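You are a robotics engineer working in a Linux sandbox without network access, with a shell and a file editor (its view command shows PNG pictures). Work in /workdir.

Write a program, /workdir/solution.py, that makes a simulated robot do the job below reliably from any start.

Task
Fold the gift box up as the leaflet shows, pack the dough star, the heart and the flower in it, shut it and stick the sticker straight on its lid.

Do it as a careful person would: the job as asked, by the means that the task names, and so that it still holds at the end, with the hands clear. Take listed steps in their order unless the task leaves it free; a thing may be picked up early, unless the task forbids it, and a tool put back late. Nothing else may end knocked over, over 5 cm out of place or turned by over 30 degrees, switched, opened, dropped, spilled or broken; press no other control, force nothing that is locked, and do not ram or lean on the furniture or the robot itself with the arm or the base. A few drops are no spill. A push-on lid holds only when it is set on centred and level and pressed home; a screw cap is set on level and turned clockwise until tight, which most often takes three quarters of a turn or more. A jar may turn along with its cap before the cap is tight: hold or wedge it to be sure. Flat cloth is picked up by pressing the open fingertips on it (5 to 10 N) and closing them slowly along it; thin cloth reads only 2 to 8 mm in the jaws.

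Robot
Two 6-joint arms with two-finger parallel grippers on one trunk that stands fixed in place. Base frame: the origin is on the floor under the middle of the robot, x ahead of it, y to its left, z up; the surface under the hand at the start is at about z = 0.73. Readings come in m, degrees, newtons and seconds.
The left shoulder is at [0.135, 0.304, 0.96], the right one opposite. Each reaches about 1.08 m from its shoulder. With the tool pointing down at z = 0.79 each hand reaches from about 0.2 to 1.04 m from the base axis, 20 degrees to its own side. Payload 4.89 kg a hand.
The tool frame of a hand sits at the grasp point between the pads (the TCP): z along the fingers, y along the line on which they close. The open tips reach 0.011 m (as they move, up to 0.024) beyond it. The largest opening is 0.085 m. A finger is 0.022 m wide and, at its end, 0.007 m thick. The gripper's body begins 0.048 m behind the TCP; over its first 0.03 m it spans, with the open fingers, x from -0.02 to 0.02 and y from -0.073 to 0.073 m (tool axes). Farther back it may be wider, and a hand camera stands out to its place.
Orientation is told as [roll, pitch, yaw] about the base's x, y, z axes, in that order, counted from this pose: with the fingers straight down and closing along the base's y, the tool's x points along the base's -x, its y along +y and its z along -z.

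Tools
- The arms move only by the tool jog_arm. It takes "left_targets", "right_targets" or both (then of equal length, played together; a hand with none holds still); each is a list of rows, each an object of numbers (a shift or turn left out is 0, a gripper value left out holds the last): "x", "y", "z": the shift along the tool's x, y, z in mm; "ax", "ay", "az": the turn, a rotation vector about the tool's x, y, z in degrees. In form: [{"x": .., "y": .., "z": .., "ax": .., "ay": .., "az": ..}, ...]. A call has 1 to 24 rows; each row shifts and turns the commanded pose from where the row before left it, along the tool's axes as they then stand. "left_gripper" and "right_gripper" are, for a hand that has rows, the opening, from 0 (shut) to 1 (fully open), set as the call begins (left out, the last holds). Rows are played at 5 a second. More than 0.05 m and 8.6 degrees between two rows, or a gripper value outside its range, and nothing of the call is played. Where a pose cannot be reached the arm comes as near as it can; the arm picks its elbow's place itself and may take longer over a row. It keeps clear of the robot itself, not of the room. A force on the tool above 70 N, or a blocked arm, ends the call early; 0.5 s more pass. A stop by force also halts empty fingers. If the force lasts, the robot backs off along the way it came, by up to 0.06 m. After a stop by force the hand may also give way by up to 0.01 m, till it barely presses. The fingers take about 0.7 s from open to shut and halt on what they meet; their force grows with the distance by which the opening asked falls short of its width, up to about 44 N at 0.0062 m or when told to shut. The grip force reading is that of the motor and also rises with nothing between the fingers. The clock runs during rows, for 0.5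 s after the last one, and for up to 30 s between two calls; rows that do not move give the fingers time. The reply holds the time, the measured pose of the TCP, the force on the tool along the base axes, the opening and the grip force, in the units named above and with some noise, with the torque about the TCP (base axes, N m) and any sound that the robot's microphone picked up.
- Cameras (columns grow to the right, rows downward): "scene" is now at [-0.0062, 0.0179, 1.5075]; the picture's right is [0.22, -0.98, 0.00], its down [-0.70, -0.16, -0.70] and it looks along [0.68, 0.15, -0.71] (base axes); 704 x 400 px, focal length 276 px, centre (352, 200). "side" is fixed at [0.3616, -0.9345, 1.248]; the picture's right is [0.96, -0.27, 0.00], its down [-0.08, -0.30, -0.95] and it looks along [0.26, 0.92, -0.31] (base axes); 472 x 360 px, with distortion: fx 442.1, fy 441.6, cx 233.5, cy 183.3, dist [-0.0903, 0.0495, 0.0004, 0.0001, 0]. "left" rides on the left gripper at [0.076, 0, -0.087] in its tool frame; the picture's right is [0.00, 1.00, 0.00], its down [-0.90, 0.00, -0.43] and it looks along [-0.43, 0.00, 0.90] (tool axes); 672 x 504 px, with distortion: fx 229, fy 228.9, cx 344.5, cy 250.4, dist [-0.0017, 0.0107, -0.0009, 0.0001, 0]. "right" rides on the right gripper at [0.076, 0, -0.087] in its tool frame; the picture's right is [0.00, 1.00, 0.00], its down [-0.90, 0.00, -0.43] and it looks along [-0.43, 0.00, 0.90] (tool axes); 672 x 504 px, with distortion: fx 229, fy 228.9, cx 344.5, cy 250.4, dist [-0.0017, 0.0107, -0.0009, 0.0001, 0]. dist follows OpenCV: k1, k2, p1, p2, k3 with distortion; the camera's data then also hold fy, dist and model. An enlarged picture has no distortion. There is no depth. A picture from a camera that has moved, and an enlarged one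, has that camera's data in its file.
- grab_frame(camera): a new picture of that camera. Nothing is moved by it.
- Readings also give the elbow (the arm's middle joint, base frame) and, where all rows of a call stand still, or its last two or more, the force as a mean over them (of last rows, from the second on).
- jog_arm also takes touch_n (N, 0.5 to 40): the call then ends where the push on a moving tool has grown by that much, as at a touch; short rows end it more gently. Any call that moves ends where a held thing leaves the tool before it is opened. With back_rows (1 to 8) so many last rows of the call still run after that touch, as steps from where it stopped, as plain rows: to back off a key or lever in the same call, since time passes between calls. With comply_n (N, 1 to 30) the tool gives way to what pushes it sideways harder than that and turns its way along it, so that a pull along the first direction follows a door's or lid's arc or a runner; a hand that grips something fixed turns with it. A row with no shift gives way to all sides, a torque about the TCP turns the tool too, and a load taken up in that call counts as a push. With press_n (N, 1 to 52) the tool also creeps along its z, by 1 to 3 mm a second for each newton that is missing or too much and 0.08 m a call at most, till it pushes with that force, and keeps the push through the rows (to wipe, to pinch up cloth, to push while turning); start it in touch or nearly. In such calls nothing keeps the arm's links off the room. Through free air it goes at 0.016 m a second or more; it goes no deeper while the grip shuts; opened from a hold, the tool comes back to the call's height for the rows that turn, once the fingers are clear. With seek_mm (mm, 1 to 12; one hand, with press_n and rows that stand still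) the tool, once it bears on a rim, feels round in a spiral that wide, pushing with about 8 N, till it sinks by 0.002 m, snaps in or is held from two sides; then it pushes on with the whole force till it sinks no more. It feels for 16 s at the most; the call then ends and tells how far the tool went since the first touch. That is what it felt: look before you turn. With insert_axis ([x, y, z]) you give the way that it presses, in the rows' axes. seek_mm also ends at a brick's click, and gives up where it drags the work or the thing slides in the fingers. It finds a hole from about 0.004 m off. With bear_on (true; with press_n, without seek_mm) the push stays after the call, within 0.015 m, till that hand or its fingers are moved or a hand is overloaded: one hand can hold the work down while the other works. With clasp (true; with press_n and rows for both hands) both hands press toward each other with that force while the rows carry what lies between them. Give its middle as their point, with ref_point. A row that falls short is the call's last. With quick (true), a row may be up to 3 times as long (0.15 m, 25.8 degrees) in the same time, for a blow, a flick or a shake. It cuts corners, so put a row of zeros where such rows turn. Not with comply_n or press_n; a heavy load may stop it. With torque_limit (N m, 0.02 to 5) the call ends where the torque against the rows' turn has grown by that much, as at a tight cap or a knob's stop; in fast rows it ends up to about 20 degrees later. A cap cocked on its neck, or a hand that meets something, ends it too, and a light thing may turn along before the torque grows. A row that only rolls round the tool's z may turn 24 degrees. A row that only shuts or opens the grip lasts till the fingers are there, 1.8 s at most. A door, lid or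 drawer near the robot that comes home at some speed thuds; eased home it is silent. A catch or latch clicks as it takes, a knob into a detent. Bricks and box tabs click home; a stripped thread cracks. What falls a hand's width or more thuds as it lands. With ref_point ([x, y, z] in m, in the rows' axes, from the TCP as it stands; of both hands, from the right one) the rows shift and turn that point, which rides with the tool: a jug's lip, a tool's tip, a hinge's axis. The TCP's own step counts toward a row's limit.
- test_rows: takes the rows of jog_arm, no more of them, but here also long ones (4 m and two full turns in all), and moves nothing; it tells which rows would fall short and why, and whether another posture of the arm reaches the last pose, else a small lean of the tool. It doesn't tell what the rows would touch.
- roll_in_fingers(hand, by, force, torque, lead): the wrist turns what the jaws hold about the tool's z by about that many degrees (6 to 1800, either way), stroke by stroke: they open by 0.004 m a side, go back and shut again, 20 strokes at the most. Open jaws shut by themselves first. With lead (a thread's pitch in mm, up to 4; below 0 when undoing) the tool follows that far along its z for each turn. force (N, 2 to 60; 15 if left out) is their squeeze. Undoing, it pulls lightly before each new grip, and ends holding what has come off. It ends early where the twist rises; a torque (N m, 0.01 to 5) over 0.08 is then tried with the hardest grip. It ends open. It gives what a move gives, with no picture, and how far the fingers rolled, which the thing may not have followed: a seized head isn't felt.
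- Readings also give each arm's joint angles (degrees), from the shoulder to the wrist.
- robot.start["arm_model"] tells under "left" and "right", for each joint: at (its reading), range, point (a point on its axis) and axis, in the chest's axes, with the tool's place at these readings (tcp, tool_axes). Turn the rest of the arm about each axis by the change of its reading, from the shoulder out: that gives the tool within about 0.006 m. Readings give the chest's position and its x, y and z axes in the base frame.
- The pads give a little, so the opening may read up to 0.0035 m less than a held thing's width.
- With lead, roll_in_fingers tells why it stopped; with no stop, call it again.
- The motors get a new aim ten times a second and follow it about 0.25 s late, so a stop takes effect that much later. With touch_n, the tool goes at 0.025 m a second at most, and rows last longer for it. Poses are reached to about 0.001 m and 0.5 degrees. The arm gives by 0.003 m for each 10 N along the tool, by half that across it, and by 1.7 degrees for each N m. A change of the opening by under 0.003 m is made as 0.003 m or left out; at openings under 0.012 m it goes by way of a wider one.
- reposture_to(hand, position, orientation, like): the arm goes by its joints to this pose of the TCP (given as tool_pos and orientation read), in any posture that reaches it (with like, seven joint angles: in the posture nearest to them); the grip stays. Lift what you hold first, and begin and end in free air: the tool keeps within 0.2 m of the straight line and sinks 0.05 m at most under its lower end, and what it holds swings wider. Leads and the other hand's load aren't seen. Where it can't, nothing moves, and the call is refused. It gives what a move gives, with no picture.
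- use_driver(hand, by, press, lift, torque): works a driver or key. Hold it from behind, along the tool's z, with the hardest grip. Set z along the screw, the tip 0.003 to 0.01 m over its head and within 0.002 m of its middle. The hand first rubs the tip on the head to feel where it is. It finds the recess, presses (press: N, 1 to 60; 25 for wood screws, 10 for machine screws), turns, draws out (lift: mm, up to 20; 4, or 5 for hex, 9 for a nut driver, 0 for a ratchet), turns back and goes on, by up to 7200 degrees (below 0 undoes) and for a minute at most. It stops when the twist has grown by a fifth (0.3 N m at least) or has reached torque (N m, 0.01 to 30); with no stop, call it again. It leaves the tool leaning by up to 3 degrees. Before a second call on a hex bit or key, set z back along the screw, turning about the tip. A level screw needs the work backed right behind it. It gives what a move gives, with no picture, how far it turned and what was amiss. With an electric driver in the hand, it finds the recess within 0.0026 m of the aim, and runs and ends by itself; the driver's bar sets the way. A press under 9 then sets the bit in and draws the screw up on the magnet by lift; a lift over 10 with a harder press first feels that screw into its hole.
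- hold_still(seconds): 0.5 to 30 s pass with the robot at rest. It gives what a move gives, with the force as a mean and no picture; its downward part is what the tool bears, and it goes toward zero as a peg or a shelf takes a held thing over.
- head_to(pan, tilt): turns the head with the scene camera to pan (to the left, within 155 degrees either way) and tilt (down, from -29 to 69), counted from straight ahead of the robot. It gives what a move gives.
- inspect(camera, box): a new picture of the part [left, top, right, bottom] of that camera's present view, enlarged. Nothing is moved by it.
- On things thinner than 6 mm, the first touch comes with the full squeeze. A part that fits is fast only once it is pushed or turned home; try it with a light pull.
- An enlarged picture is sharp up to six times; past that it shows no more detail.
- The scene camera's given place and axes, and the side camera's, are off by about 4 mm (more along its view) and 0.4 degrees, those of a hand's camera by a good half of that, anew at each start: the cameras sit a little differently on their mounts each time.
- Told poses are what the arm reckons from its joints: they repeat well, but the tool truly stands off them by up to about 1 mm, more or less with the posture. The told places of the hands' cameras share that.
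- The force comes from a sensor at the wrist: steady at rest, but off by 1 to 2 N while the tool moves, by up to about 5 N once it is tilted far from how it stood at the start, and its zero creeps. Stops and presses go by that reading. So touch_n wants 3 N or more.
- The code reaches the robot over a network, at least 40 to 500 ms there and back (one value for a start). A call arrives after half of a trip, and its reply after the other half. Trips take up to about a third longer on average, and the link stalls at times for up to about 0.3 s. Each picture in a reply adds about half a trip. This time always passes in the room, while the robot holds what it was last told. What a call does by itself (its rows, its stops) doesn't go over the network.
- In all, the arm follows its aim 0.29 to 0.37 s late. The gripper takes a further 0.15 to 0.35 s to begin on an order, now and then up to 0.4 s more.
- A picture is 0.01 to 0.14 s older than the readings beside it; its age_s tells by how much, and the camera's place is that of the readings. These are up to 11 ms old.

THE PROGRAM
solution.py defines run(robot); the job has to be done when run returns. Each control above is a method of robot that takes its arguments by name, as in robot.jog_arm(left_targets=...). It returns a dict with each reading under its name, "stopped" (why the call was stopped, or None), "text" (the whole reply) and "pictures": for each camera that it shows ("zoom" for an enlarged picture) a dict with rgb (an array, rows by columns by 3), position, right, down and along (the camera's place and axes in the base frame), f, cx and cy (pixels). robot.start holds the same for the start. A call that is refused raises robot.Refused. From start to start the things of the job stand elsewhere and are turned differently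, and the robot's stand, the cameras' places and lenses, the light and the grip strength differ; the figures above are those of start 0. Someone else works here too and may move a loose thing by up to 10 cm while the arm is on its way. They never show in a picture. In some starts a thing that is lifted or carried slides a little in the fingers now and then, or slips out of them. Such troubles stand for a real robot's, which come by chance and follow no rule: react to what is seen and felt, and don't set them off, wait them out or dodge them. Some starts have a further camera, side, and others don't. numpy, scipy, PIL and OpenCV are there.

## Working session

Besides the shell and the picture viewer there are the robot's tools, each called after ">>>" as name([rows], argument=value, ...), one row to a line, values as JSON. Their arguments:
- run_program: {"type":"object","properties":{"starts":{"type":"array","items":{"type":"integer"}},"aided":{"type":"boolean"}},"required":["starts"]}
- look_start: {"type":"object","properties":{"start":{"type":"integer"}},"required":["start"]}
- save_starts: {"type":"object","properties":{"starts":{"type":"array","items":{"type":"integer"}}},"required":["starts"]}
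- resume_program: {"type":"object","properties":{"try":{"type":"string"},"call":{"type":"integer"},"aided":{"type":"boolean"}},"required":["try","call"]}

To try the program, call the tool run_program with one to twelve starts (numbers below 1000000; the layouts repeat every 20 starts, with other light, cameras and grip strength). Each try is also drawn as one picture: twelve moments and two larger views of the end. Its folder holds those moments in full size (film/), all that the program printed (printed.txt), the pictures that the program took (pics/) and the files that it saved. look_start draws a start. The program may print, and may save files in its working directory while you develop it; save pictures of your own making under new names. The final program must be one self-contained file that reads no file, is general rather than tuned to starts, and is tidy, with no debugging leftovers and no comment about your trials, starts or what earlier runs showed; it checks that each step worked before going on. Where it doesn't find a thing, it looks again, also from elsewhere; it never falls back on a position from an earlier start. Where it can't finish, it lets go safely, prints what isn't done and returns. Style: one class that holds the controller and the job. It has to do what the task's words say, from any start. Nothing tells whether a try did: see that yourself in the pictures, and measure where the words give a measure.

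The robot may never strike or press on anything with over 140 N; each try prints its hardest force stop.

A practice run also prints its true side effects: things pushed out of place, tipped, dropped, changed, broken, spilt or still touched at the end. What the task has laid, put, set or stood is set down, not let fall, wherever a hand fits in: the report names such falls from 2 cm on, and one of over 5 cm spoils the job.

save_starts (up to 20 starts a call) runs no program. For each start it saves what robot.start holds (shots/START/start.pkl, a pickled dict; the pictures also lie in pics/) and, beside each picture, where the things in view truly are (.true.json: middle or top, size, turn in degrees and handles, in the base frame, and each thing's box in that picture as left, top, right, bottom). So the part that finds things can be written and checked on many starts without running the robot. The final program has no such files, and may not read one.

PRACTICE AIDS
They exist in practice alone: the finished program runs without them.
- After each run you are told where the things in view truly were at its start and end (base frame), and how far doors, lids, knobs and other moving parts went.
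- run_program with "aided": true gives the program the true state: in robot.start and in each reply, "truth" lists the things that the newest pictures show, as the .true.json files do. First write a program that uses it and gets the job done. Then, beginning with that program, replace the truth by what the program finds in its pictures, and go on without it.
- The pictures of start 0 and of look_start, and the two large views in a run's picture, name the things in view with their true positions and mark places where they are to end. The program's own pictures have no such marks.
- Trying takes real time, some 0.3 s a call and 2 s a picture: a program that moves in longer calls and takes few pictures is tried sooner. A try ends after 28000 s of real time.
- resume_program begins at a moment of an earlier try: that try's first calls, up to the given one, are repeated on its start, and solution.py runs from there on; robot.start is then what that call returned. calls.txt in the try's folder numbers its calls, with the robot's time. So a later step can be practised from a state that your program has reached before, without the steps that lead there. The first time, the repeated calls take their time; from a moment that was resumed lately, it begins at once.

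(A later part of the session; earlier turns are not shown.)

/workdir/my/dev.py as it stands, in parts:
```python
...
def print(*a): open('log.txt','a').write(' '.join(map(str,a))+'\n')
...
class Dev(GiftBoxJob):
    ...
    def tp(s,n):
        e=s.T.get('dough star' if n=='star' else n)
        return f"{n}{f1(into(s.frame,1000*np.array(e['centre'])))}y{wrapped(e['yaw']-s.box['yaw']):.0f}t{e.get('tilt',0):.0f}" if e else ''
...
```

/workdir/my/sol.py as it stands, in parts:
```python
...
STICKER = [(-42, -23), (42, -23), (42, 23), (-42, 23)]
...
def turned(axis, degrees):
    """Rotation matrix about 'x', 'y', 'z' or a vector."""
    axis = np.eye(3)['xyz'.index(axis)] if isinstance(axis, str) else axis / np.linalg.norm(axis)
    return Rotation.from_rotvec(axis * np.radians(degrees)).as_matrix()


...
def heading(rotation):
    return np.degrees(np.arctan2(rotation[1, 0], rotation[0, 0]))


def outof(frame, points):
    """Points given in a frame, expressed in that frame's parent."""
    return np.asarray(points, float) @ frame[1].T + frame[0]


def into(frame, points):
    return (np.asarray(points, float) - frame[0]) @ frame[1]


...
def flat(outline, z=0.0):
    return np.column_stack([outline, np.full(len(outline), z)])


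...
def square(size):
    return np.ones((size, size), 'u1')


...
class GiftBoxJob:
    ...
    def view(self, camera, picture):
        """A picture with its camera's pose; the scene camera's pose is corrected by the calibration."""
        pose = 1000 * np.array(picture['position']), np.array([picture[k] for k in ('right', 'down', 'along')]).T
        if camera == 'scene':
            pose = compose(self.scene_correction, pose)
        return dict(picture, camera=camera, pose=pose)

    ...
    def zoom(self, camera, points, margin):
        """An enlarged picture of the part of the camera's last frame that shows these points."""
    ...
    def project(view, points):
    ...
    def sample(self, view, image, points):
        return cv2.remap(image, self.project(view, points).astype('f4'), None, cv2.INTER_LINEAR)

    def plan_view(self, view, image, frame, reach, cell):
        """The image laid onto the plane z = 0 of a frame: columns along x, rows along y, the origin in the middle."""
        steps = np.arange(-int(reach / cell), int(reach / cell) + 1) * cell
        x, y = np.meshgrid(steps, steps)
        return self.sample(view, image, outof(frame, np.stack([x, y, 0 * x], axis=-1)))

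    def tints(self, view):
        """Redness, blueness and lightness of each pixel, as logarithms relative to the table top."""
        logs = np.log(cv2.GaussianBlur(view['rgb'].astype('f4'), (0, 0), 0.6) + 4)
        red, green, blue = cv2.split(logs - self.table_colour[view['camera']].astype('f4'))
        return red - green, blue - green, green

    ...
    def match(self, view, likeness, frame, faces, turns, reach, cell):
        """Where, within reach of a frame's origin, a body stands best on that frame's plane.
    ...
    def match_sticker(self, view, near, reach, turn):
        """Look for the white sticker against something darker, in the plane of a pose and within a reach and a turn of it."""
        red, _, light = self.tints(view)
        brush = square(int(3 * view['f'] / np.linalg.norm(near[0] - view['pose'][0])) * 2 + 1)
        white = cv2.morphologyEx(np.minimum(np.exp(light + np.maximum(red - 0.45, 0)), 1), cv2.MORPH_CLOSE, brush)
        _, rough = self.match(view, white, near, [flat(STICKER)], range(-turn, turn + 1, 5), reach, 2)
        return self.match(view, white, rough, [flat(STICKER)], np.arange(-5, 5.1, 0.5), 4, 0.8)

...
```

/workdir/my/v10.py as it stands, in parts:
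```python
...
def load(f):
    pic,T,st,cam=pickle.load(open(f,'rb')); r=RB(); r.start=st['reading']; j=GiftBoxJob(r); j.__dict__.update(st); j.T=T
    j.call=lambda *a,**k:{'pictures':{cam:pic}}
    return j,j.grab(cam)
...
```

```bash
cd /workdir; cut -c1-220 runs/058_start12/log.txt | head -70; ls runs/058_start12 runs/058_start12/film
```

```text
[0] bring the blank to the table's edge #0 t=0 
  look q0.83 mv(-1.3,-1.0,-0.2) err(0.9,-1.8,0.2)  | 
  look q0.81 mv(2.5,-1.3,0.2) err(0.8,-0.9,-0.2)  | 
  look q0.79 mv(1.9,-0.5,1.2) err(2.0,-0.2,-0.2)  | 
  look q0.75 mv(-0.5,0.7,0.9) err(1.3,0.4,0.1)  | 
  look q0.81 mv(2.7,0.1,1.1) err(1.7,0.2,-0.1)  | 
  look q0.83 mv(-3.2,-1.8,-1.6) err(1.1,1.0,-0.4)  | 
  look q0.85 mv(4.9,-0.2,1.8) err(0.4,1.1,0.2)  | 
  look q0.84 mv(0.5,0.5,0.1) err(-0.5,1.5,-0.1)  | 
[1] calibrate the head camera #52 t=111 err(-0.5,1.5,-0.1)
  look q0.84 mv(-0.1,0.0,0.0) err(-0.4,1.5,-0.1)  | 
[2] start the back crease #62 t=127 err(-0.6,0.6,0.1)
  look q0.77 mv(0.8,3.2,0.4) err(-0.3,3.5,-0.4) back -1/20 | back=20
[3] fold the front wall #69 t=143 err(-0.3,3.5,-0.4)
  look q0.77 mv(0.3,-0.6,0.3) err(-0.6,1.1,0.3) front 77/81 | front=81
[4] raise the back wall #79 t=171 err(-0.6,1.1,0.3)
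   #84 leave_back_wall:836 R(133.1,-14.2,27.3) F(-1.2,1.5,-0.6) o33.2 stopped in row 3 (right hand): the held thing left the tool; the commanded pose is now the measured one 
  look q0.60 mv(5.9,16.9,-5.7) err(-0.3,0.0,0.0) back 71/43 | back=43 lid=31 Rrim=3 Rwin=12
[5] fold the back wall #87 t=191 err(-0.3,0.0,0.0)
   #91 fold_back:853 L(-10.8,41.9,56.8) F(-24.3,-5.9,60.2) o0.0 
   #92 fold_back:855 L(-10.5,42.6,57.6) F(-0.3,-1.5,6.7) o0.0 stopped in row 2 (left hand): the force on the tool passed its limit at 94 N (the readings are from after the stop); the commanded pose is now the mea 
Letting go to look again: a hand was stopped (stopped in row 2 (left hand): the force on the tool passed its limit at 94 N (the readings are from after the stop); the commanded pose is now the measured one).
  look q0.62 mv(3.7,-36.8,3.1) err(0.2,0.1,-0.1) back 94/58 Lbe -8/0 Rbe -7/1 | front=92 back=58 lid=45
[6] fold the right ears #98 t=213 err(0.2,0.1,-0.1)
FAILED the box is not to be seen
end #121 t=265 err(-1.6,-1.9,-1.1)
runs/058_start12:
calls.txt
film
film.png
log.txt
p001_brinblantabl.pkl
p002_brinblantabl.pkl
p003_brinblantabl.pkl
p004_brinblantabl.pkl
p005_brinblantabl.pkl
p006_brinblantabl.pkl
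p007_brinblantabl.pkl
p008_brinblantabl.pkl
p009_brinblantabl.pkl
p010_brinblantabl.pkl
p011_brinblantabl.pkl
p012_brinblantabl.pkl
p013_brinblantabl.pkl
p014_brinblantabl.pkl
p015_brinblantabl.pkl
p016_brinblantabl.pkl
p017_caliheadcame.pkl
p018_caliheadcame.pkl
p019_caliheadcame.pkl
p020_caliheadcame.pkl
p021_caliheadcame.pkl
p022_caliheadcame.pkl
p023_starbackcrea.pkl
p024_fronwall.pkl
p025_raisbackwall.pkl
p026_backwall.pkl
p027_backwall.pkl
p028_backwall.pkl
p029_righears.pkl
p030_righears.pkl
p031_righears.pkl
p032_righears.pkl
p033_righears.pkl
p034_righears.pkl
pics
printed.txt
solution.py
state0.pkl
state1.pkl
state2.pkl
state3.pkl
state4.pkl
state5.pkl
state6.pkl

runs/058_start12/film:
00_0s.png
01_19s.png
02_34s.png
03_55s.png
04_70s.png
05_95s.png
06_107s.png
07_139s.png
08_166s.png
09_209s.png
10_241s.png
11_265s.png
```

View /workdir/runs/058_start12/film.png

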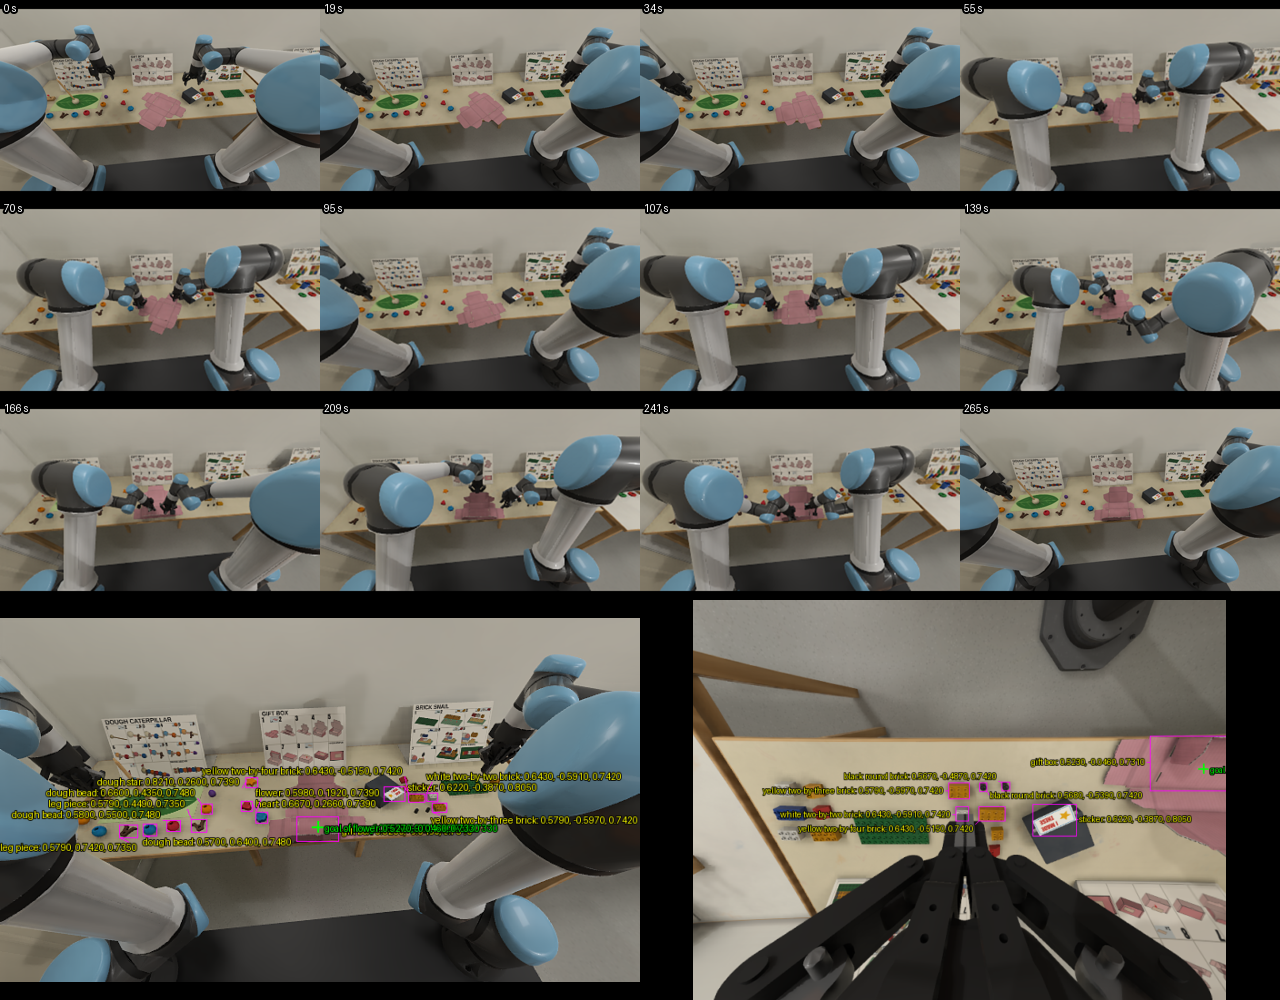

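```bash
cd /workdir; sed -n '/^\[20\]/,$p' runs/058_start17/log.txt | cut -c1-260 | head -30; echo; sed -n '/^\[20\]/,$p' runs/058_start15/log.txt | cut -c1-330 | head -20; ls runs/058_start15/*stic* runs/058_start17/*stic*; cat my/v11.py; cat my/v1.py | head -30; cat my/v10.py | head -20
```

```text
[20] stick the sticker on #261 t=583 err(1.5,0.8,0.5)
  scene sticker q0.82 (314.1,80.4,75.0)y-22.5 rel(-50.3,-8.8) true sticker(312.2,80.6,75.0)y-22t0 [0.805, 0.806]
  right sticker q0.69 (313.6,79.3,75.0)y-22.5 rel(-0.0,-1.2) true sticker(312.2,80.6,75.0)y-22t0 [0.805, 0.806]
  look q0.75 mv(-0.1,-0.1,0.0) err(1.6,0.9,0.5)  | 
  left sticker q0.60 (16.8,9.9,87.9)y0.0 rel(-1.2,3.2) true sticker(16.1,8.0,90.0)y-0t43 [0.804, 0.836]
  look q0.78 mv(0.8,-0.2,0.1) err(0.8,0.1,0.4)  | 
  scene sticker q0.44 (46.0,-14.0,57.0)y0.0 rel(28.0,-16.0) true sticker(256.5,-37.3,177.0)y-73t101 [0.88, 0.935]
  scene sticker q0.30 (320.6,85.2,75.0)y0.0 rel(-39.6,-4.0) true sticker(647.8,-13.1,288.0)y-86t89 [0.992, 1.043]
  left sticker q0.45 (-321.8,283.2,75.0)y-0.5 rel(-54.0,-54.0) true sticker(646.6,-11.2,288.0)y-86t90 [0.992, 1.043]
  left sticker q0.11 (-181.8,409.2,75.0)y0.0 rel(-34.0,52.0) true sticker(646.6,-11.2,288.0)y-86t90 [0.992, 1.043]
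  left sticker q0.32 (286.5,135.3,75.0)y62.0 rel(-37.8,38.1) true sticker(646.6,-11.2,288.0)y-86t90 [0.992, 1.043]
  left sticker q0.62 (-513.8,325.2,75.0)y0.0 rel(-54.0,-20.0) true sticker(646.6,-11.2,288.0)y-86t90 [0.992, 1.043]
  left sticker q0.39 (-289.8,267.2,75.0)y0.0 rel(-54.0,26.0) true sticker(646.6,-11.2,288.0)y-86t90 [0.992, 1.043]
  right sticker q0.25 (266.2,404.4,75.0)y0.0 rel(46.0,19.2) true sticker(318.1,86.8,287.0)y-86t90 [0.991, 1.043]
  right sticker q0.11 (370.2,421.2,75.0)y0.0 rel(-54.0,28.0) true sticker(318.1,86.8,287.0)y-86t90 [0.991, 1.043]
  right sticker q0.62 (404.2,298.0,75.0)y0.0 rel(44.0,-7.2) true sticker(318.1,86.8,287.0)y-86t90 [0.991, 1.043]
  right sticker q0.59 (86.2,323.2,75.0)y0.0 rel(-14.0,-54.0) true sticker(318.1,86.8,287.0)y-86t90 [0.991, 1.043]
  right sticker q0.63 (416.2,54.8,75.0)y4.0 rel(16.0,-46.4) true sticker(318.1,86.8,287.0)y-86t90 [0.991, 1.043]
Letting go to look again: the sticker is not to be seen.
  look q0.79 mv(-0.0,-0.0,0.0) err(0.8,0.1,0.4)  | 
  scene sticker q0.45 (46.0,-14.0,57.0)y-0.0 rel(28.0,-16.0) true sticker(647.5,-9.2,287.0)y-86t90 [0.991, 1.043]
  scene sticker q0.51 (414.2,89.2,75.0)y-0.0 rel(54.0,-0.0) true sticker(647.6,-10.2,287.0)y-86t90 [0.991, 1.043]
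  left sticker q0.44 (-321.8,283.2,75.0)y-0.5 rel(-54.0,-54.0) true sticker(646.6,-11.2,287.0)y-86t90 [0.992, 1.042]
  left sticker q0.10 (-181.8,399.2,75.0)y-0.0 rel(-38.0,42.0) true sticker(646.6,-11.2,287.0)y-86t90 [0.992, 1.042]
  left sticker q0.32 (286.4,135.3,75.0)y62.0 rel(-37.8,38.1) true sticker(646.6,-11.2,287.0)y-86t90 [0.992, 1.042]
  left sticker q0.62 (-513.8,325.2,75.0)y-0.0 rel(-54.0,-20.0) true sticker(646.6,-11.2,287.0)y-86t90 [0.992, 1.042]
  left sticker q0.48 (-301.8,269.2,75.0)y-0.0 rel(-54.0,28.0) true sticker(646.6,-11.2,287.0)y-86t90 [0.992, 1.042]
  right sticker q0.24 (265.0,408.0,75.0)y-0.0 rel(44.8,22.8) true sticker(317.0,87.7,288.0)y-86t90 [0.992, 1.044]
  right sticker q0.12 (370.2,425.2,75.0)y-0.0 rel(-54.0,36.0) true sticker(317.0,87.7,288.0)y-86t90 [0.992, 1.044]
  right sticker q0.61 (402.2,300.8,75.0)y-0.0 rel(46.0,-8.4) true sticker(317.0,87.7,288.0)y-86t90 [0.992, 1.044]

[20] stick the sticker on #267 t=622 err(-0.5,-0.5,0.4)
  scene sticker q0.63 (329.9,210.2,75.0)y0.0 rel(33.6,-22.8) true sticker(330.1,216.6,75.0)y34t0 [0.805, 0.806]
  left sticker q0.19 (-315.7,403.0,75.0)y0.0 rel(-48.0,42.0) true sticker(330.1,216.6,75.0)y34t0 [0.805, 0.806]
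  left sticker q0.11 (-425.7,379.8,75.0)y0.0 rel(46.0,26.8) true sticker(330.1,216.6,75.0)y34t0 [0.805, 0.806]
  left sticker q0.20 (222.3,245.0,75.0)y0.0 rel(-50.0,20.0) true sticker(330.1,216.6,75.0)y34t0 [0.805, 0.806]
  left sticker q0.67 (-438.5,259.0,75.0)y0.0 rel(-26.8,-18.0) true sticker(330.1,216.6,75.0)y34t0 [0.805, 0.806]
  left sticker q0.63 (-121.7,309.4,75.0)y0.0 rel(34.0,-51.6) true sticker(330.1,216.6,75.0)y34t0 [0.805, 0.806]
  test right hand would fall short: row 3 (row 3: joint 3 at its end (1 is at the shoulder); short by 0.008 m and 0.0 degrees; another posture of the arm reaches the last pose)
   #282 peel_sticker:1236 R(-336.9,214.4,178.3) F(-1.0,0.8,1.4) o59.8 right hand out of reach, approached as far as the arm can: row 20 (row 20: joint 3 at its end (1 is at the shoulder); short by 0.019 m and 0.0 degrees 
  right sticker q0.60 (-426.5,283.0,75.0)y0.0 rel(12.0,24.0) true sticker(330.1,216.6,75.0)y34t0 [0.805, 0.806]
Letting go to look again: the sticker is no longer where it was.
   #285 let_go:298 L(-667.8,-26.2,344.7) F(-0.8,0.8,-1.3) o15.0 R(-334.7,208.0,207.6) F(-0.8,1.0,0.9) o75.1 right hand out of reach, approached as far as the arm can: row 3 (row 3: joint 3 at its end (1 is at the shoulder); short by 0.015 m and 0.0 degrees) 
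  look q0.79 mv(0.0,-0.1,-0.0) err(-0.6,-0.4,0.4)  | 
  scene sticker q0.44 (32.4,-20.0,57.0)y-0.0 rel(14.4,-22.0) true sticker(330.0,216.8,75.0)y34t0 [0.805, 0.806]
  scene sticker q0.63 (330.0,210.2,75.0)y-0.0 rel(33.6,-22.8) true sticker(330.0,216.8,75.0)y34t0 [0.805, 0.806]
  left sticker q0.18 (-311.6,375.0,75.0)y-0.0 rel(-44.0,14.0) true sticker(330.0,216.8,75.0)y34t0 [0.805, 0.806]
  left sticker q0.49 (-529.6,295.0,75.0)y-0.5 rel(-54.0,-54.0) true sticker(330.0,216.8,75.0)y34t0 [0.805, 0.806]
  left sticker q0.38 (183.0,163.1,75.0)y58.5 rel(-45.3,-53.9) true sticker(330.0,216.8,75.0)y34t0 [0.805, 0.806]
  left sticker q0.59 (-439.6,271.0,75.0)y0.5 rel(-36.0,-54.0) true sticker(330.0,216.8,75.0)y34t0 [0.805, 0.806]
  left sticker q0.63 (-129.6,307.0,75.0)y-0.0 rel(30.0,-54.0) true sticker(330.0,216.8,75.0)y34t0 [0.805, 0.806]
runs/058_start15/p059_sticsticon.pkl
runs/058_start15/p060_sticsticon.pkl
runs/058_start15/p061_sticsticon.pkl
runs/058_start15/p062_sticsticon.pkl
runs/058_start15/p063_sticsticon.pkl
runs/058_start15/p064_sticsticon.pkl
runs/058_start15/p065_sticsticon.pkl
runs/058_start15/p066_sticsticon.pkl
runs/058_start15/p067_sticsticon.pkl
runs/058_start15/p068_sticsticon.pkl
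runs/058_start15/p069_sticsticon.pkl
runs/058_start15/p070_sticsticon.pkl
runs/058_start15/p071_sticsticon.pkl
runs/058_start15/p072_sticsticon.pkl
runs/058_start15/p073_sticsticon.pkl
runs/058_start15/p074_sticsticon.pkl
runs/058_start15/p075_sticsticon.pkl
runs/058_start15/p076_sticsticon.pkl
runs/058_start15/p077_sticsticon.pkl
runs/058_start15/p078_sticsticon.pkl
runs/058_start15/p079_sticsticon.pkl
runs/058_start15/p080_sticsticon.pkl
runs/058_start15/p081_sticsticon.pkl
runs/058_start15/p082_sticsticon.pkl
runs/058_start15/p083_sticsticon.pkl
runs/058_start15/p084_sticsticon.pkl
runs/058_start15/p085_sticsticon.pkl
runs/058_start15/p086_sticsticon.pkl
runs/058_start15/p087_sticsticon.pkl
runs/058_start15/p088_sticsticon.pkl
runs/058_start15/p089_sticsticon.pkl
runs/058_start15/p090_sticsticon.pkl
runs/058_start15/p091_sticsticon.pkl
runs/058_start15/p092_sticsticon.pkl
runs/058_start15/p093_sticsticon.pkl
runs/058_start15/p094_sticsticon.pkl
runs/058_start15/p095_sticsticon.pkl
runs/058_start15/p096_sticsticon.pkl
runs/058_start15/p097_sticsticon.pkl
runs/058_start15/p098_sticsticon.pkl
runs/058_start15/p099_sticsticon.pkl
runs/058_start15/p100_sticsticon.pkl
runs/058_start15/p101_sticsticon.pkl
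runs/058_start15/p102_sticsticon.pkl
runs/058_start15/p103_sticsticon.pkl
runs/058_start15/p104_sticsticon.pkl
runs/058_start15/p105_sticsticon.pkl
runs/058_start15/p106_sticsticon.pkl
runs/058_start15/p107_sticsticon.pkl
runs/058_start15/p108_sticsticon.pkl
runs/058_start15/p109_sticsticon.pkl
runs/058_start15/p110_sticsticon.pkl
runs/058_start15/p111_sticsticon.pkl
runs/058_start15/p112_sticsticon.pkl
runs/058_start15/p113_sticsticon.pkl
runs/058_start15/p114_sticsticon.pkl
runs/058_start17/p057_sticsticon.pkl
runs/058_start17/p058_sticsticon.pkl
runs/058_start17/p059_sticsticon.pkl
runs/058_start17/p060_sticsticon.pkl
runs/058_start17/p061_sticsticon.pkl
runs/058_start17/p062_sticsticon.pkl
runs/058_start17/p063_sticsticon.pkl
runs/058_start17/p064_sticsticon.pkl
runs/058_start17/p065_sticsticon.pkl
runs/058_start17/p066_sticsticon.pkl
runs/058_start17/p067_sticsticon.pkl
runs/058_start17/p068_sticsticon.pkl
runs/058_start17/p069_sticsticon.pkl
runs/058_start17/p070_sticsticon.pkl
runs/058_start17/p071_sticsticon.pkl
runs/058_start17/p072_sticsticon.pkl
runs/058_start17/p073_sticsticon.pkl
runs/058_start17/p074_sticsticon.pkl
runs/058_start17/p075_sticsticon.pkl
runs/058_start17/p076_sticsticon.pkl
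runs/058_start17/p077_sticsticon.pkl
runs/058_start17/p078_sticsticon.pkl
runs/058_start17/p079_sticsticon.pkl
runs/058_start17/p080_sticsticon.pkl
runs/058_start17/p081_sticsticon.pkl
runs/058_start17/p082_sticsticon.pkl
runs/058_start17/p083_sticsticon.pkl
runs/058_start17/p084_sticsticon.pkl
runs/058_start17/p085_sticsticon.pkl
runs/058_start17/p086_sticsticon.pkl
runs/058_start17/p087_sticsticon.pkl
runs/058_start17/p088_sticsticon.pkl
runs/058_start17/p089_sticsticon.pkl
runs/058_start17/p090_sticsticon.pkl
runs/058_start17/p091_sticsticon.pkl
runs/058_start17/p092_sticsticon.pkl
runs/058_start17/p093_sticsticon.pkl
runs/058_start17/p094_sticsticon.pkl
runs/058_start17/p095_sticsticon.pkl
runs/058_start17/p096_sticsticon.pkl
runs/058_start17/p097_sticsticon.pkl
runs/058_start17/p098_sticsticon.pkl
runs/058_start17/p099_sticsticon.pkl
runs/058_start17/p100_sticsticon.pkl
runs/058_start17/p101_sticsticon.pkl
runs/058_start17/p102_sticsticon.pkl
runs/058_start17/p103_sticsticon.pkl
runs/058_start17/p104_sticsticon.pkl
runs/058_start17/p105_sticsticon.pkl
runs/058_start17/p106_sticsticon.pkl
runs/058_start17/p107_sticsticon.pkl
# v11.py files : picture and whiteness
import sys; A=sys.argv[1:]; __name__='x'; exec(open('/workdir/my/v10.py').read())
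rows=[]
for f in A:
    j,v=load(f); c=1000*np.array(j.T['sticker']['centre']); P=j.project(v,c[None])[0]; k=int(110*v['f']/np.linalg.norm(c-v['pose'][0]))
    red,blue,light=j.tints(v); w=np.minimum(np.exp(light+np.maximum(red-0.45,0)),2)
    cut=lambda im: cv2.resize(cv2.getRectSubPix(im,(2*k,int(1.5*k)),tuple(map(float,P))),(320,240),interpolation=cv2.INTER_CUBIC)
    rows.append(np.vstack([cut(np.ascontiguousarray(v['rgb'][:,:,::-1])),cut(np.uint8(np.dstack([w]*3)*127))])); print(f,v['camera'],np.exp(j.table_colour[v['camera']]))
cv2.imwrite('/workdir/my/a.png',np.hstack(rows))
import sys,pickle,glob,json,time,os
exec(''.join(open(f'/workdir/my/{n}.py').read() for n in ('p1','p2','p3','p3b','p4','p5','p6','p7') if os.path.exists(f'/workdir/my/{n}.py')))
np.set_printoptions(precision=1,suppress=True,linewidth=200)
NM={'front wall':'front','back wall':'back','lid':'lid','tuck flap':'tuck'}
for h in HANDS: NM.update({f'{h} front ear':f'{h} front ear',f'{h} back ear':f'{h} back ear',f'{h} outer wall':f'{h} wall',f'{h} wall top':f'{h} rim',f'{h} inner wall':f'{h} lining',f'{h} lid wing':f'{h} wing'})
def truebox(T,b=None):
    b=dict(b or dict.fromkeys([*PANELS,'pitch','roll','rock'],0.0)); e=T['gift box']
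    b.update(x=e['centre'][0]*1000,y=e['centre'][1]*1000,z=730.,yaw=e['yaw'])
    for k,v in NM.items():
        if 'gift box '+k in T: b[v]=T['gift box '+k]['now']
    return b
class RB: pass
def job(start):
    st=pickle.load(open(f'/workdir/shots/{start}/start.pkl','rb')); T={}
    r=RB(); r.start=st; j=GiftBoxJob(r)
    for f in glob.glob(f'/workdir/shots/{start}/pics/*.true.json'):
        t=json.load(open(f)); t=t.get('things',t) if isinstance(t,dict) else t
        for e in t: T[e['name']]=e
    j.call=lambda n,**k: st; j.T=T
    return j
def overlay(j,v,b):
    im=v['rgb'][:,:,::-1].copy(); d=j.draw_box(v,b)
    e=cv2.Canny(np.uint8(d*255),100,200)>0; im[e]=(0,255,0)
    c,t=j.card_and_table(v); m=np.dstack([t*120,d*100,c*255]).astype('u1')
    return np.hstack([im,m])

def room(j,zone,things,places):
    c=j.crowding(zone,things,places).max(); return 35*(1-np.sqrt(c))
def plan(j,s):
    g=j.work_place(); r,tight=j.route(g); pt=j.press_tracks(r[np.abs(r[:,2]-r[0,2])<=40])
# v10.py files... : look-inside pictures with likeness
exec(open('/workdir/my/v1.py').read())
def load(f):
    pic,T,st,cam=pickle.load(open(f,'rb')); r=RB(); r.start=st['reading']; j=GiftBoxJob(r); j.__dict__.update(st); j.T=T
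    j.call=lambda *a,**k:{'pictures':{cam:pic}}
    return j,j.grab(cam)
if __name__=='__main__':
    rows=[]
    for f in sys.argv[1:]:
        j,v=load(f)
        if v['camera'] not in j.table_colour: continue
        P=j.project(v,outof(j.frame,[(-100,-70,0),(100,-70,60),(-100,70,60),(100,70,0),(-100,-70,60),(100,70,60)])); a=np.int32(np.maximum(P.min(0),0)); b=np.int32(P.max(0))
        L=np.dstack([j.likeness(v,n) for n in ('flower','star','heart')])
        cut=lambda im: cv2.resize(im[a[1]:b[1],a[0]:b[0]],(400,300),interpolation=cv2.INTER_CUBIC)
        rows.append(np.vstack([cut(v['rgb'][:,:,::-1]),cut(np.uint8(L*255))]))
        print(f,v['camera'],[round(j.match_shape(v,n,raised(j.frame,CARD),60)[0],2) for n in SHAPES])
    cv2.imwrite('/workdir/my/a.png',np.hstack(rows))
```

```bash
cd /workdir; python3 my/v11.py runs/058_start15/p060_sticsticon.pkl runs/058_start17/p058_sticsticon.pkl runs/058_start17/p059_sticsticon.pkl runs/058_start17/p061_sticsticon.pkl
```

```text
runs/058_start15/p060_sticsticon.pkl scene [166. 150. 123.]
runs/058_start17/p058_sticsticon.pkl scene [204. 193. 167.]
runs/058_start17/p059_sticsticon.pkl right [208. 195. 171.]
runs/058_start17/p061_sticsticon.pkl left [206. 202. 179.]
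```

View /workdir/my/a.png

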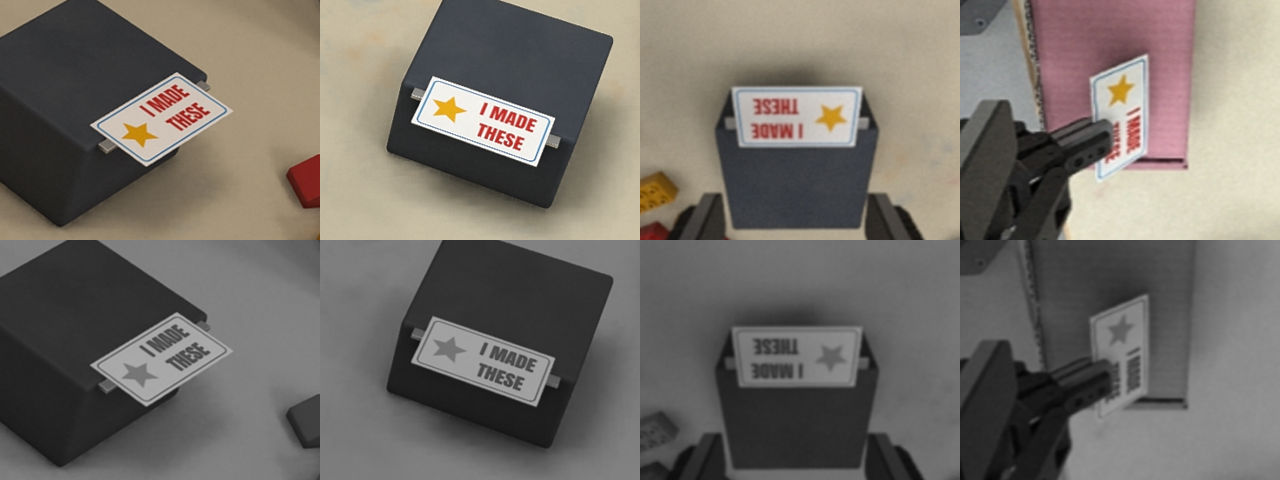

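```bash
cd /workdir; cat > my/v13.py <<'E'
# sticker pictures of all runs: tints at the white margin, and matches
import sys; A=sys.argv[1:]; __name__='x'; exec(open('/workdir/my/v10.py').read())
def cases():
    for d in sorted(glob.glob('/workdir/runs/05[1-9]_*')+glob.glob('/workdir/runs/06*')):
        fs=sorted(glob.glob(d+'/p*stic*.pkl'))[:7]
        for f in fs:
            try: j,v=load(f)
            except Exception as e: continue
            e=j.T.get('sticker')
            if not e or v['camera'] not in j.table_colour: continue
            c=1000*np.array(e['centre']); P=j.project(v,c[None])[0]
            if not(0<P[0]<v['rgb'].shape[1] and 0<P[1]<v['rgb'].shape[0]) or v['f']/np.linalg.norm(c-v['pose'][0])<0.8: continue
            R=turned('z',e['yaw'])@turned('x',-e.get('tilt',0))
            yield f.split('/')[-2]+'/'+f.split('/')[-1][:4],j,v,(c,R)
if not A:
  for n,j,v,p in cases():
    t=j.tints(v); pts=outof(p,np.array([[(x,y,0) for x in(-33,-12,-10) for y in (-15,15)]]))
    print(n,v['camera'],f'z{p[0][2]:.0f}',[round(float(np.median(j.sample(v,c,pts))),2) for c in t],np.exp(j.table_colour[v['camera']]))
E
python3 my/v13.py
```

```text
051_start1/p058 scene z805 [-0.05, 0.14, 0.24] [204. 199. 169.]
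051_start1/p059 right z805 [-0.05, 0.13, 0.29] [172. 172. 148.]
051_start1/p061 left z820 [-0.03, 0.08, -0.07] [214. 206. 176.]
051_start1/p062 scene z786 [-0.05, 0.13, 0.21] [204. 199. 169.]
053_start0/p083 scene z805 [-0.05, 0.13, 0.28] [149. 137. 112.]
053_start0/p084 right z805 [-0.04, 0.13, 0.24] [165. 148. 122.]
053_start0/p086 left z821 [-0.03, 0.09, 0.08] [183. 162. 133.]
053_start0/p087 scene z786 [-0.05, 0.14, 0.21] [149. 137. 112.]
053_start3/p058 scene z805 [-0.05, 0.13, 0.2] [182. 164. 136.]
053_start3/p059 right z805 [-0.05, 0.12, 0.27] [189. 168. 136.]
053_start3/p062 scene z805 [-0.05, 0.13, 0.2] [182. 164. 136.]
053_start3/p063 right z805 [0.07, -0.09, 3.96] [4. 4. 4.]
053_start4/p058 scene z805 [-0.06, 0.13, 0.22] [209. 183. 146.]
053_start4/p059 right z805 [-0.05, 0.11, 0.14] [180. 159. 129.]
053_start4/p061 left z817 [-0.03, 0.1, -0.01] [193. 177. 147.]
053_start4/p062 scene z786 [-0.06, 0.14, 0.26] [209. 183. 146.]
053_start5/p056 scene z805 [-0.06, 0.13, 0.22] [190. 177. 143.]
053_start5/p057 right z805 [-0.07, 0.12, 0.23] [169. 153. 125.]
053_start5/p059 left z819 [-0.06, 0.11, -0.1] [249. 228. 183.]
053_start5/p060 scene z786 [-0.06, 0.13, 0.23] [190. 177. 143.]
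053_start6/p056 scene z805 [-0.05, 0.12, 0.26] [159. 143. 118.]
053_start6/p057 right z805 [-0.05, 0.12, 0.23] [189. 179. 149.]
053_start6/p059 left z820 [-0.03, 0.08, -0.04] [192. 176. 145.]
053_start6/p060 scene z786 [-0.05, 0.12, 0.2] [159. 143. 118.]
055_start11/p066 scene z805 [-0.04, 0.13, 0.21] [170. 161. 133.]
055_start11/p067 right z805 [-0.05, 0.12, 0.21] [191. 175. 146.]
055_start11/p069 left z818 [-0.03, 0.07, 0.06] [199. 176. 146.]
055_start11/p070 scene z786 [-0.04, 0.12, 0.19] [170. 161. 133.]
055_start12/p072 scene z805 [-0.05, 0.14, 0.28] [165. 151. 122.]
055_start12/p075 scene z805 [-0.05, 0.14, 0.28] [165. 151. 122.]
055_start13/p068 scene z805 [-0.08, 0.16, 0.22] [192. 162. 125.]
055_start13/p069 right z805 [-0.08, 0.14, 0.19] [209. 184. 149.]
055_start13/p071 left z820 [-0.03, 0.08, -0.14] [243. 221. 181.]
055_start13/p072 scene z786 [-0.08, 0.16, 0.21] [192. 162. 125.]
055_start14/p060 scene z805 [-0.05, 0.14, 0.3] [143. 146. 127.]
055_start14/p061 right z805 [-0.05, 0.13, 0.21] [156. 147. 124.]
055_start14/p063 left z821 [-0.04, 0.08, 0.09] [157. 151. 129.]
055_start14/p064 scene z786 [-0.05, 0.14, 0.26] [143. 146. 127.]
055_start8/p066 scene z805 [-0.06, 0.14, 0.24] [198. 187. 155.]
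055_start8/p067 right z805 [-0.04, 0.17, 0.12] [237. 229. 191.]
055_start8/p069 left z818 [-0.0, 0.06, 0.0] [258.  257.  232.5]
055_start8/p070 scene z786 [-0.06, 0.13, 0.22] [198. 187. 155.]
055_start9/p066 scene z805 [-0.08, 0.14, 0.26] [213. 189. 153.]
055_start9/p067 right z805 [-0.06, 0.14, 0.1] [240. 216. 173.]
055_start9/p069 left z818 [-0.03, 0.09, 0.03] [219. 189. 150.]
055_start9/p070 scene z786 [-0.06, 0.13, 0.21] [213. 189. 153.]
058_start15/p060 scene z805 [-0.04, 0.14, 0.28] [166. 150. 123.]
058_start16/p058 scene z805 [-0.07, 0.13, 0.28] [209. 187. 153.]
058_start16/p059 right z805 [-0.04, 0.12, 0.15] [195. 182. 153.]
058_start16/p061 left z820 [-0.03, 0.08, 0.1] [171. 159. 136.]
058_start16/p062 scene z786 [-0.05, 0.13, 0.25] [209. 187. 153.]
058_start17/p058 scene z805 [-0.05, 0.13, 0.24] [204. 193. 167.]
058_start17/p059 right z805 [-0.05, 0.11, 0.05] [208. 195. 171.]
058_start17/p061 left z820 [-0.03, 0.09, 0.05] [206. 202. 179.]
058_start18/p060 scene z805 [-0.07, 0.14, 0.26] [200. 175. 140.]
058_start18/p061 right z805 [-0.08, 0.15, 0.34] [182. 166. 138.]
058_start18/p063 left z819 [-0.04, 0.08, 0.09] [222. 197. 162.]
058_start18/p064 scene z786 [-0.06, 0.13, 0.24] [200. 175. 140.]
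058_start19/p060 scene z805 [-0.04, 0.13, 0.24] [157. 148. 121.]
058_start19/p061 right z805 [-0.04, 0.13, 0.2] [176. 170. 140.]
058_start19/p063 left z819 [-0.03, 0.09, 0.09] [166. 160. 131.]
058_start19/p064 scene z786 [-0.04, 0.14, 0.26] [157. 148. 121.]
058_start2/p065 scene z805 [-0.05, 0.14, 0.24] [183. 156. 117.]
058_start2/p066 right z805 [-0.05, 0.14, 0.14] [204. 183. 145.]
058_start2/p068 left z821 [-0.03, 0.09, -0.11] [223. 191. 147.]
058_start2/p069 scene z786 [-0.04, 0.14, 0.21] [183. 156. 117.]
```

```bash
cd /workdir; cat > my/v14.py <<'E'
import sys; sys.argv=['',1]; exec(open('/workdir/my/v13.py').read())
def like(j,view,near):
    red,blue,light=j.tints(view)
    brush = square(int(3 * view['f'] / np.linalg.norm(near[0] - view['pose'][0])) * 2 + 1)
    paper=np.clip((blue-red-0.03)/0.06,0,1)*np.clip((0.15-red)/0.1,0,1)*np.clip((light+0.5)/0.2,0,1)
    ink=np.clip((red-blue-0.2)/0.15,0,1)*(light+red>-0.5)
    return cv2.morphologyEx(np.maximum(paper,ink).astype('f4'),cv2.MORPH_CLOSE,brush)
ims=[]
for n,j,v,p in cases():
    if j.table_colour[v['camera']][0]<2: continue
    near=(p[0]+p[1]@(5,-4,0),p[1]@turned('z',8))
    q0,s0=j.match_sticker(v,near,20,20); w=like(j,v,near)
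    _,r=j.match(v,w,near,[flat(STICKER)],range(-20,21,5),20,2); q,s=j.match(v,w,r,[flat(STICKER)],np.arange(-5,5.1,0.5),4,0.8)
    e=lambda s:f'({into(p,s[0])[0]:.1f},{into(p,s[0])[1]:.1f},{heading(p[1].T@s[1]):.1f})'
    print(n,v['camera'],f'z{p[0][2]:.0f} old {q0:.2f}{e(s0)} new {q:.2f}{e(s)}')
    ims.append(cv2.resize(np.uint8(255*j.plan_view(v,w,p,70,1))[::-1],(128,128)))
while len(ims)%10: ims.append(ims[0]*0)
cv2.imwrite('/workdir/my/a.png',np.vstack([np.hstack(ims[i:i+10]) for i in range(0,len(ims),10)]))
E
python3 my/v14.py
```

```text
051_start1/p058 scene z805 old 0.81(4.7,-1.2,0.5) new 0.94(4.4,-0.8,0.0)
051_start1/p059 right z805 old 0.69(0.0,2.6,3.0) new 0.94(0.2,2.2,0.0)
051_start1/p061 left z820 old 0.53(0.8,2.7,8.0) new 0.76(2.5,-1.1,0.0)
051_start1/p062 scene z786 old 0.65(2.9,-3.1,8.0) new 0.91(2.7,-2.3,0.0)
053_start0/p083 scene z805 old 0.81(0.2,2.2,1.0) new 0.93(0.8,2.6,0.5)
053_start0/p084 right z805 old 0.70(3.1,1.0,3.5) new 0.90(3.0,0.9,0.5)
053_start0/p086 left z821 old 0.60(-2.1,3.1,8.0) new 0.77(-0.7,-0.9,-0.5)
053_start0/p087 scene z786 old 0.66(-1.6,-0.1,8.0) new 0.92(-0.8,0.8,0.5)
053_start3/p058 scene z805 old 0.82(0.8,2.6,0.5) new 0.93(0.7,2.5,0.0)
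053_start3/p059 right z805 old 0.70(0.8,-2.6,3.0) new 0.94(0.8,-2.6,-0.5)
053_start3/p062 scene z805 old 0.82(0.8,2.6,0.5) new 0.93(0.7,2.5,0.0)
053_start4/p058 scene z805 old 0.83(3.4,1.9,0.5) new 0.95(3.4,2.0,0.0)
053_start4/p059 right z805 old 0.71(-0.5,-0.3,0.5) new 0.94(-0.7,-0.1,0.0)
053_start4/p061 left z817 old 0.59(-1.9,1.9,8.0) new 0.78(-0.2,-2.2,0.5)
053_start4/p062 scene z786 old 0.65(0.5,-0.6,8.0) new 0.91(0.5,0.2,0.5)
053_start5/p056 scene z805 old 0.82(3.0,0.9,0.5) new 0.94(3.0,0.8,0.0)
053_start5/p057 right z805 old 0.71(1.4,1.6,3.0) new 0.91(1.0,1.4,0.5)
053_start5/p059 left z819 old 0.59(-1.9,-0.9,8.0) new 0.81(-1.0,-5.6,-0.5)
053_start5/p060 scene z786 old 0.65(0.5,-0.6,8.0) new 0.93(1.3,-0.6,0.0)
053_start6/p056 scene z805 old 0.80(1.3,-1.4,-1.0) new 0.93(1.3,-1.4,-1.0)
053_start6/p057 right z805 old 0.70(0.4,-0.2,3.5) new 0.88(0.5,-1.4,0.5)
053_start6/p059 left z820 old 0.56(0.7,3.5,8.0) new 0.79(1.3,-0.6,0.5)
053_start6/p060 scene z786 old 0.66(-0.3,-0.7,8.0) new 0.92(0.4,0.2,-1.0)
055_start11/p066 scene z805 old 0.83(0.2,1.4,0.5) new 0.94(0.2,1.4,0.5)
055_start11/p067 right z805 old 0.72(1.0,-1.3,3.0) new 0.95(1.3,-1.4,1.0)
055_start11/p069 left z818 old 0.61(-1.3,3.2,8.0) new 0.81(-0.3,-0.6,0.5)
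055_start11/p070 scene z786 old 0.66(0.4,0.2,7.5) new 0.93(0.4,0.2,-1.0)
055_start12/p072 scene z805 old 0.71(2.6,-1.1,3.0) new 0.88(1.3,-0.6,0.5)
055_start12/p075 scene z805 old 0.71(2.6,-1.1,3.0) new 0.88(1.3,-0.6,0.5)
055_start13/p068 scene z805 old 0.80(1.8,0.7,0.5) new 0.92(2.5,0.5,-0.5)
055_start13/p069 right z805 old 0.69(0.3,0.6,3.0) new 0.93(0.5,0.2,-0.5)
055_start13/p071 left z820 old 0.52(-4.3,2.0,8.0) new 0.72(-3.9,-0.8,3.0)
055_start13/p072 scene z786 old 0.65(-0.2,-1.5,8.0) new 0.91(0.5,-0.6,-1.5)
055_start14/p060 scene z805 old 0.80(0.8,0.4,0.5) new 0.93(1.0,0.6,0.0)
055_start14/p061 right z805 old 0.71(1.9,4.0,3.0) new 0.93(1.9,3.6,0.0)
055_start14/p063 left z821 old 0.59(-2.1,3.1,8.0) new 0.78(-0.7,-1.7,0.0)
055_start14/p064 scene z786 old 0.65(-1.5,-0.9,8.0) new 0.91(-0.7,-0.0,-1.0)
055_start8/p066 scene z805 old 0.79(0.5,2.4,0.5) new 0.92(0.7,2.5,-0.5)
055_start8/p067 right z805 old 0.70(3.2,0.2,3.0) new 0.94(2.5,-0.3,-0.5)
055_start8/p069 left z818 old 0.62(-1.9,1.9,8.0) new 0.58(1.2,8.4,3.0)
055_start8/p070 scene z786 old 0.65(-1.2,-0.0,8.0) new 0.90(-0.4,1.0,-1.0)
055_start9/p066 scene z805 old 0.80(0.2,2.2,0.5) new 0.92(-0.6,2.2,0.0)
055_start9/p067 right z805 old 0.70(-0.1,-2.3,3.0) new 0.94(-0.4,-2.9,0.0)
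055_start9/p069 left z818 old 0.59(-0.1,3.4,8.0) new 0.76(1.3,-0.6,1.0)
055_start9/p070 scene z786 old 0.65(-0.4,0.1,8.0) new 0.91(0.2,1.4,-1.0)
058_start15/p060 scene z805 old 0.70(1.9,0.8,3.0) new 0.93(2.5,0.5,-0.5)
058_start16/p058 scene z805 old 0.79(3.8,0.9,0.5) new 0.92(3.4,1.1,0.5)
058_start16/p059 right z805 old 0.71(-0.4,-0.3,3.0) new 0.95(-0.7,-0.0,0.5)
058_start16/p061 left z820 old 0.61(-1.5,5.2,8.0) new 0.81(1.0,1.4,0.5)
058_start16/p062 scene z786 old 0.65(1.5,0.8,8.0) new 0.92(1.4,0.8,0.5)
058_start17/p058 scene z805 old 0.81(1.6,0.4,0.5) new 0.93(1.7,0.5,0.0)
058_start17/p059 right z805 old 0.67(1.7,-0.4,3.0) new 0.96(1.6,-1.1,0.0)
058_start17/p061 left z820 old 0.61(-0.5,6.1,8.0) new 0.79(1.3,2.4,1.0)
058_start18/p060 scene z805 old 0.76(2.9,2.2,3.0) new 0.92(3.3,2.7,0.5)
058_start18/p061 right z805 old 0.68(0.2,4.6,3.5) new 0.89(-0.0,4.2,0.5)
058_start18/p063 left z819 old 0.60(0.4,5.5,8.0) new 0.79(1.4,1.6,0.5)
058_start18/p064 scene z786 old 0.65(0.4,0.2,8.0) new 0.93(0.4,0.2,0.5)
058_start19/p060 scene z805 old 0.73(1.1,1.1,3.0) new 0.92(2.2,0.9,-0.5)
058_start19/p061 right z805 old 0.71(2.3,0.9,3.0) new 0.92(1.7,0.5,-1.0)
058_start19/p063 left z819 old 0.61(-2.1,3.1,8.0) new 0.79(-0.7,-0.9,0.0)
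058_start19/p064 scene z786 old 0.65(-0.4,0.1,8.0) new 0.91(0.2,0.6,0.5)
058_start2/p065 scene z805 old 0.75(1.7,2.0,3.0) new 0.92(2.2,1.7,0.0)
058_start2/p066 right z805 old 0.74(-2.3,4.3,0.5) new 0.92(-2.0,3.9,0.0)
058_start2/p068 left z821 old 0.53(-4.3,1.6,8.0) new 0.77(-4.0,-2.3,-0.5)
058_start2/p069 scene z786 old 0.65(-0.4,0.1,8.0) new 0.89(-0.3,-0.6,-1.0)
```

View /workdir/my/a.png

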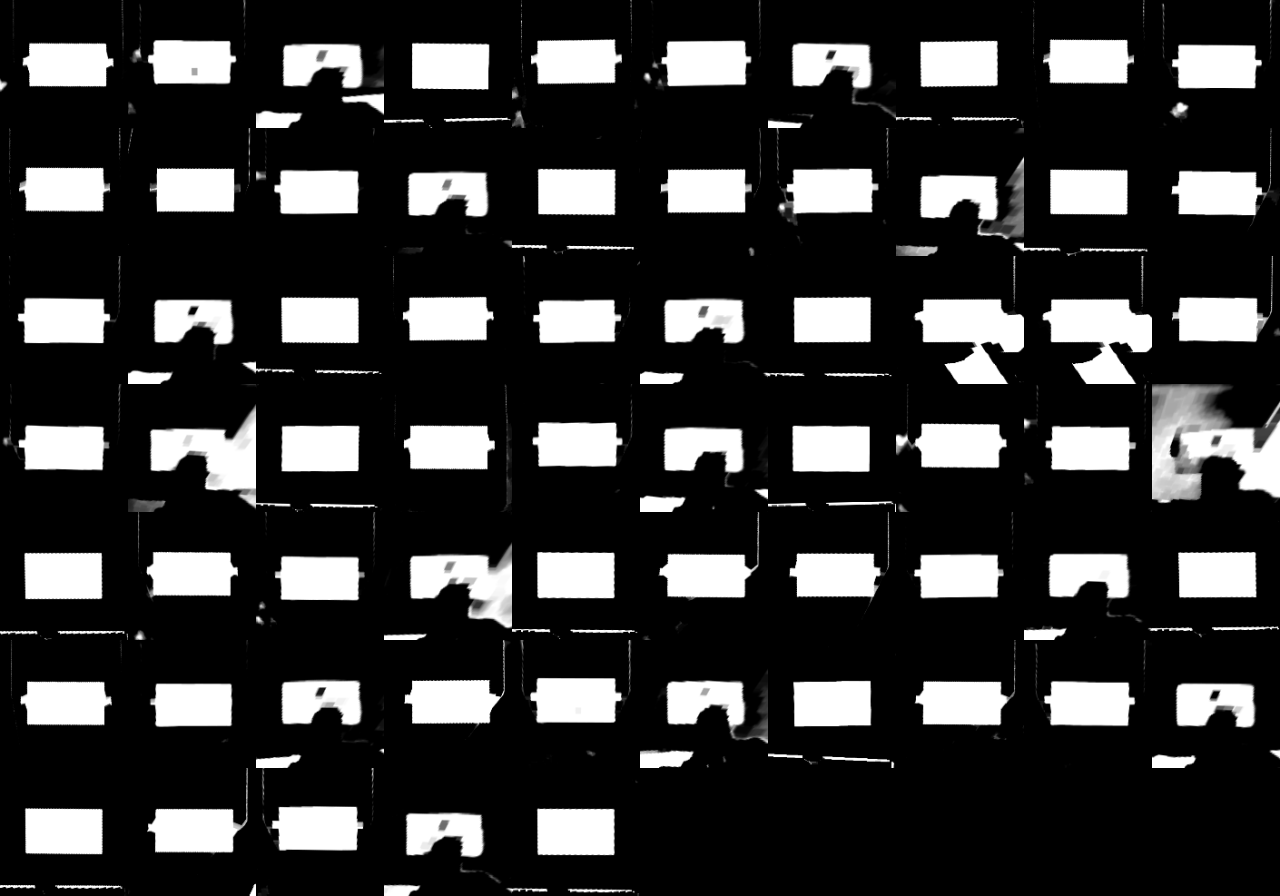

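```bash
cd /workdir; cp my/x.py my/x_drag.py; cat > my/x.py <<'E'

_call=Dev.call
def call(s,control,**k):
    r=_call(s,control,**k)
    if control=='jog_arm' and s.verbose and 'sticker' in s.T:
        print('      ',s.tp('sticker'),s.T['sticker'].get('foot_top_z'))
        who=sys._getframe(1)
        while who.f_code.co_name in('move','go','grip','call','lift_off','arrive'): who=who.f_back
        if who.f_code.co_name=='lay_sticker':
            for cam in ('scene',):
                v=s.zoom(cam,outof(s.frame,[(-50,-50,57),(80,40,100)]),5); cv2.imwrite(f'z{s.calls}.png',v['rgb'][:,:,::-1])
    return r
Dev.call=call
E
my/mk from=58_17:20 v=20 x; cat my/show.py
```

```text
resume 058_start17 call 261
import pickle,glob,numpy as np,cv2,sys,os
# show.py run pattern cols scale
run=sorted(glob.glob('runs/*'))[-1] if sys.argv[1]=='l' else glob.glob(f'runs/{int(sys.argv[1]):03d}_*')[0]
pat=sys.argv[2] if len(sys.argv)>2 else '*'
cols=int(sys.argv[3]) if len(sys.argv)>3 else 3
W=int(sys.argv[4]) if len(sys.argv)>4 else 420
fs=sorted(glob.glob(f'{run}/p[0-9]*.pkl'))
if ':' in pat:
    a,b=pat.split(':'); fs=fs[int(a or 0):int(b or 999)]
elif pat!='*': fs=[f for f in fs if any(p in os.path.basename(f) for p in pat.split(','))]
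ims=[]
for f in fs:
    im=pickle.load(open(f,'rb'))[0]['rgb'][:,:,::-1]
    im=np.clip(255*(im/255.)**0.8,0,255).astype('u1')
    k=min(W/im.shape[1],W*0.76/im.shape[0]); im=cv2.resize(im,None,fx=k,fy=k,interpolation=cv2.INTER_AREA if k<1 else cv2.INTER_CUBIC)
    o=np.zeros((int(W*0.76)+1,W+1,3),'u1'); o[:im.shape[0],:im.shape[1]]=im
    cv2.putText(o,os.path.basename(f)[1:-4],(3,14),0,0.5,(0,255,255),1); ims.append(o)
while len(ims)%cols: ims.append(ims[0]*0)
cv2.imwrite('my/a.png',np.vstack([np.hstack(ims[i:i+cols]) for i in range(0,len(ims),cols)]))
print(run,len(fs))
```

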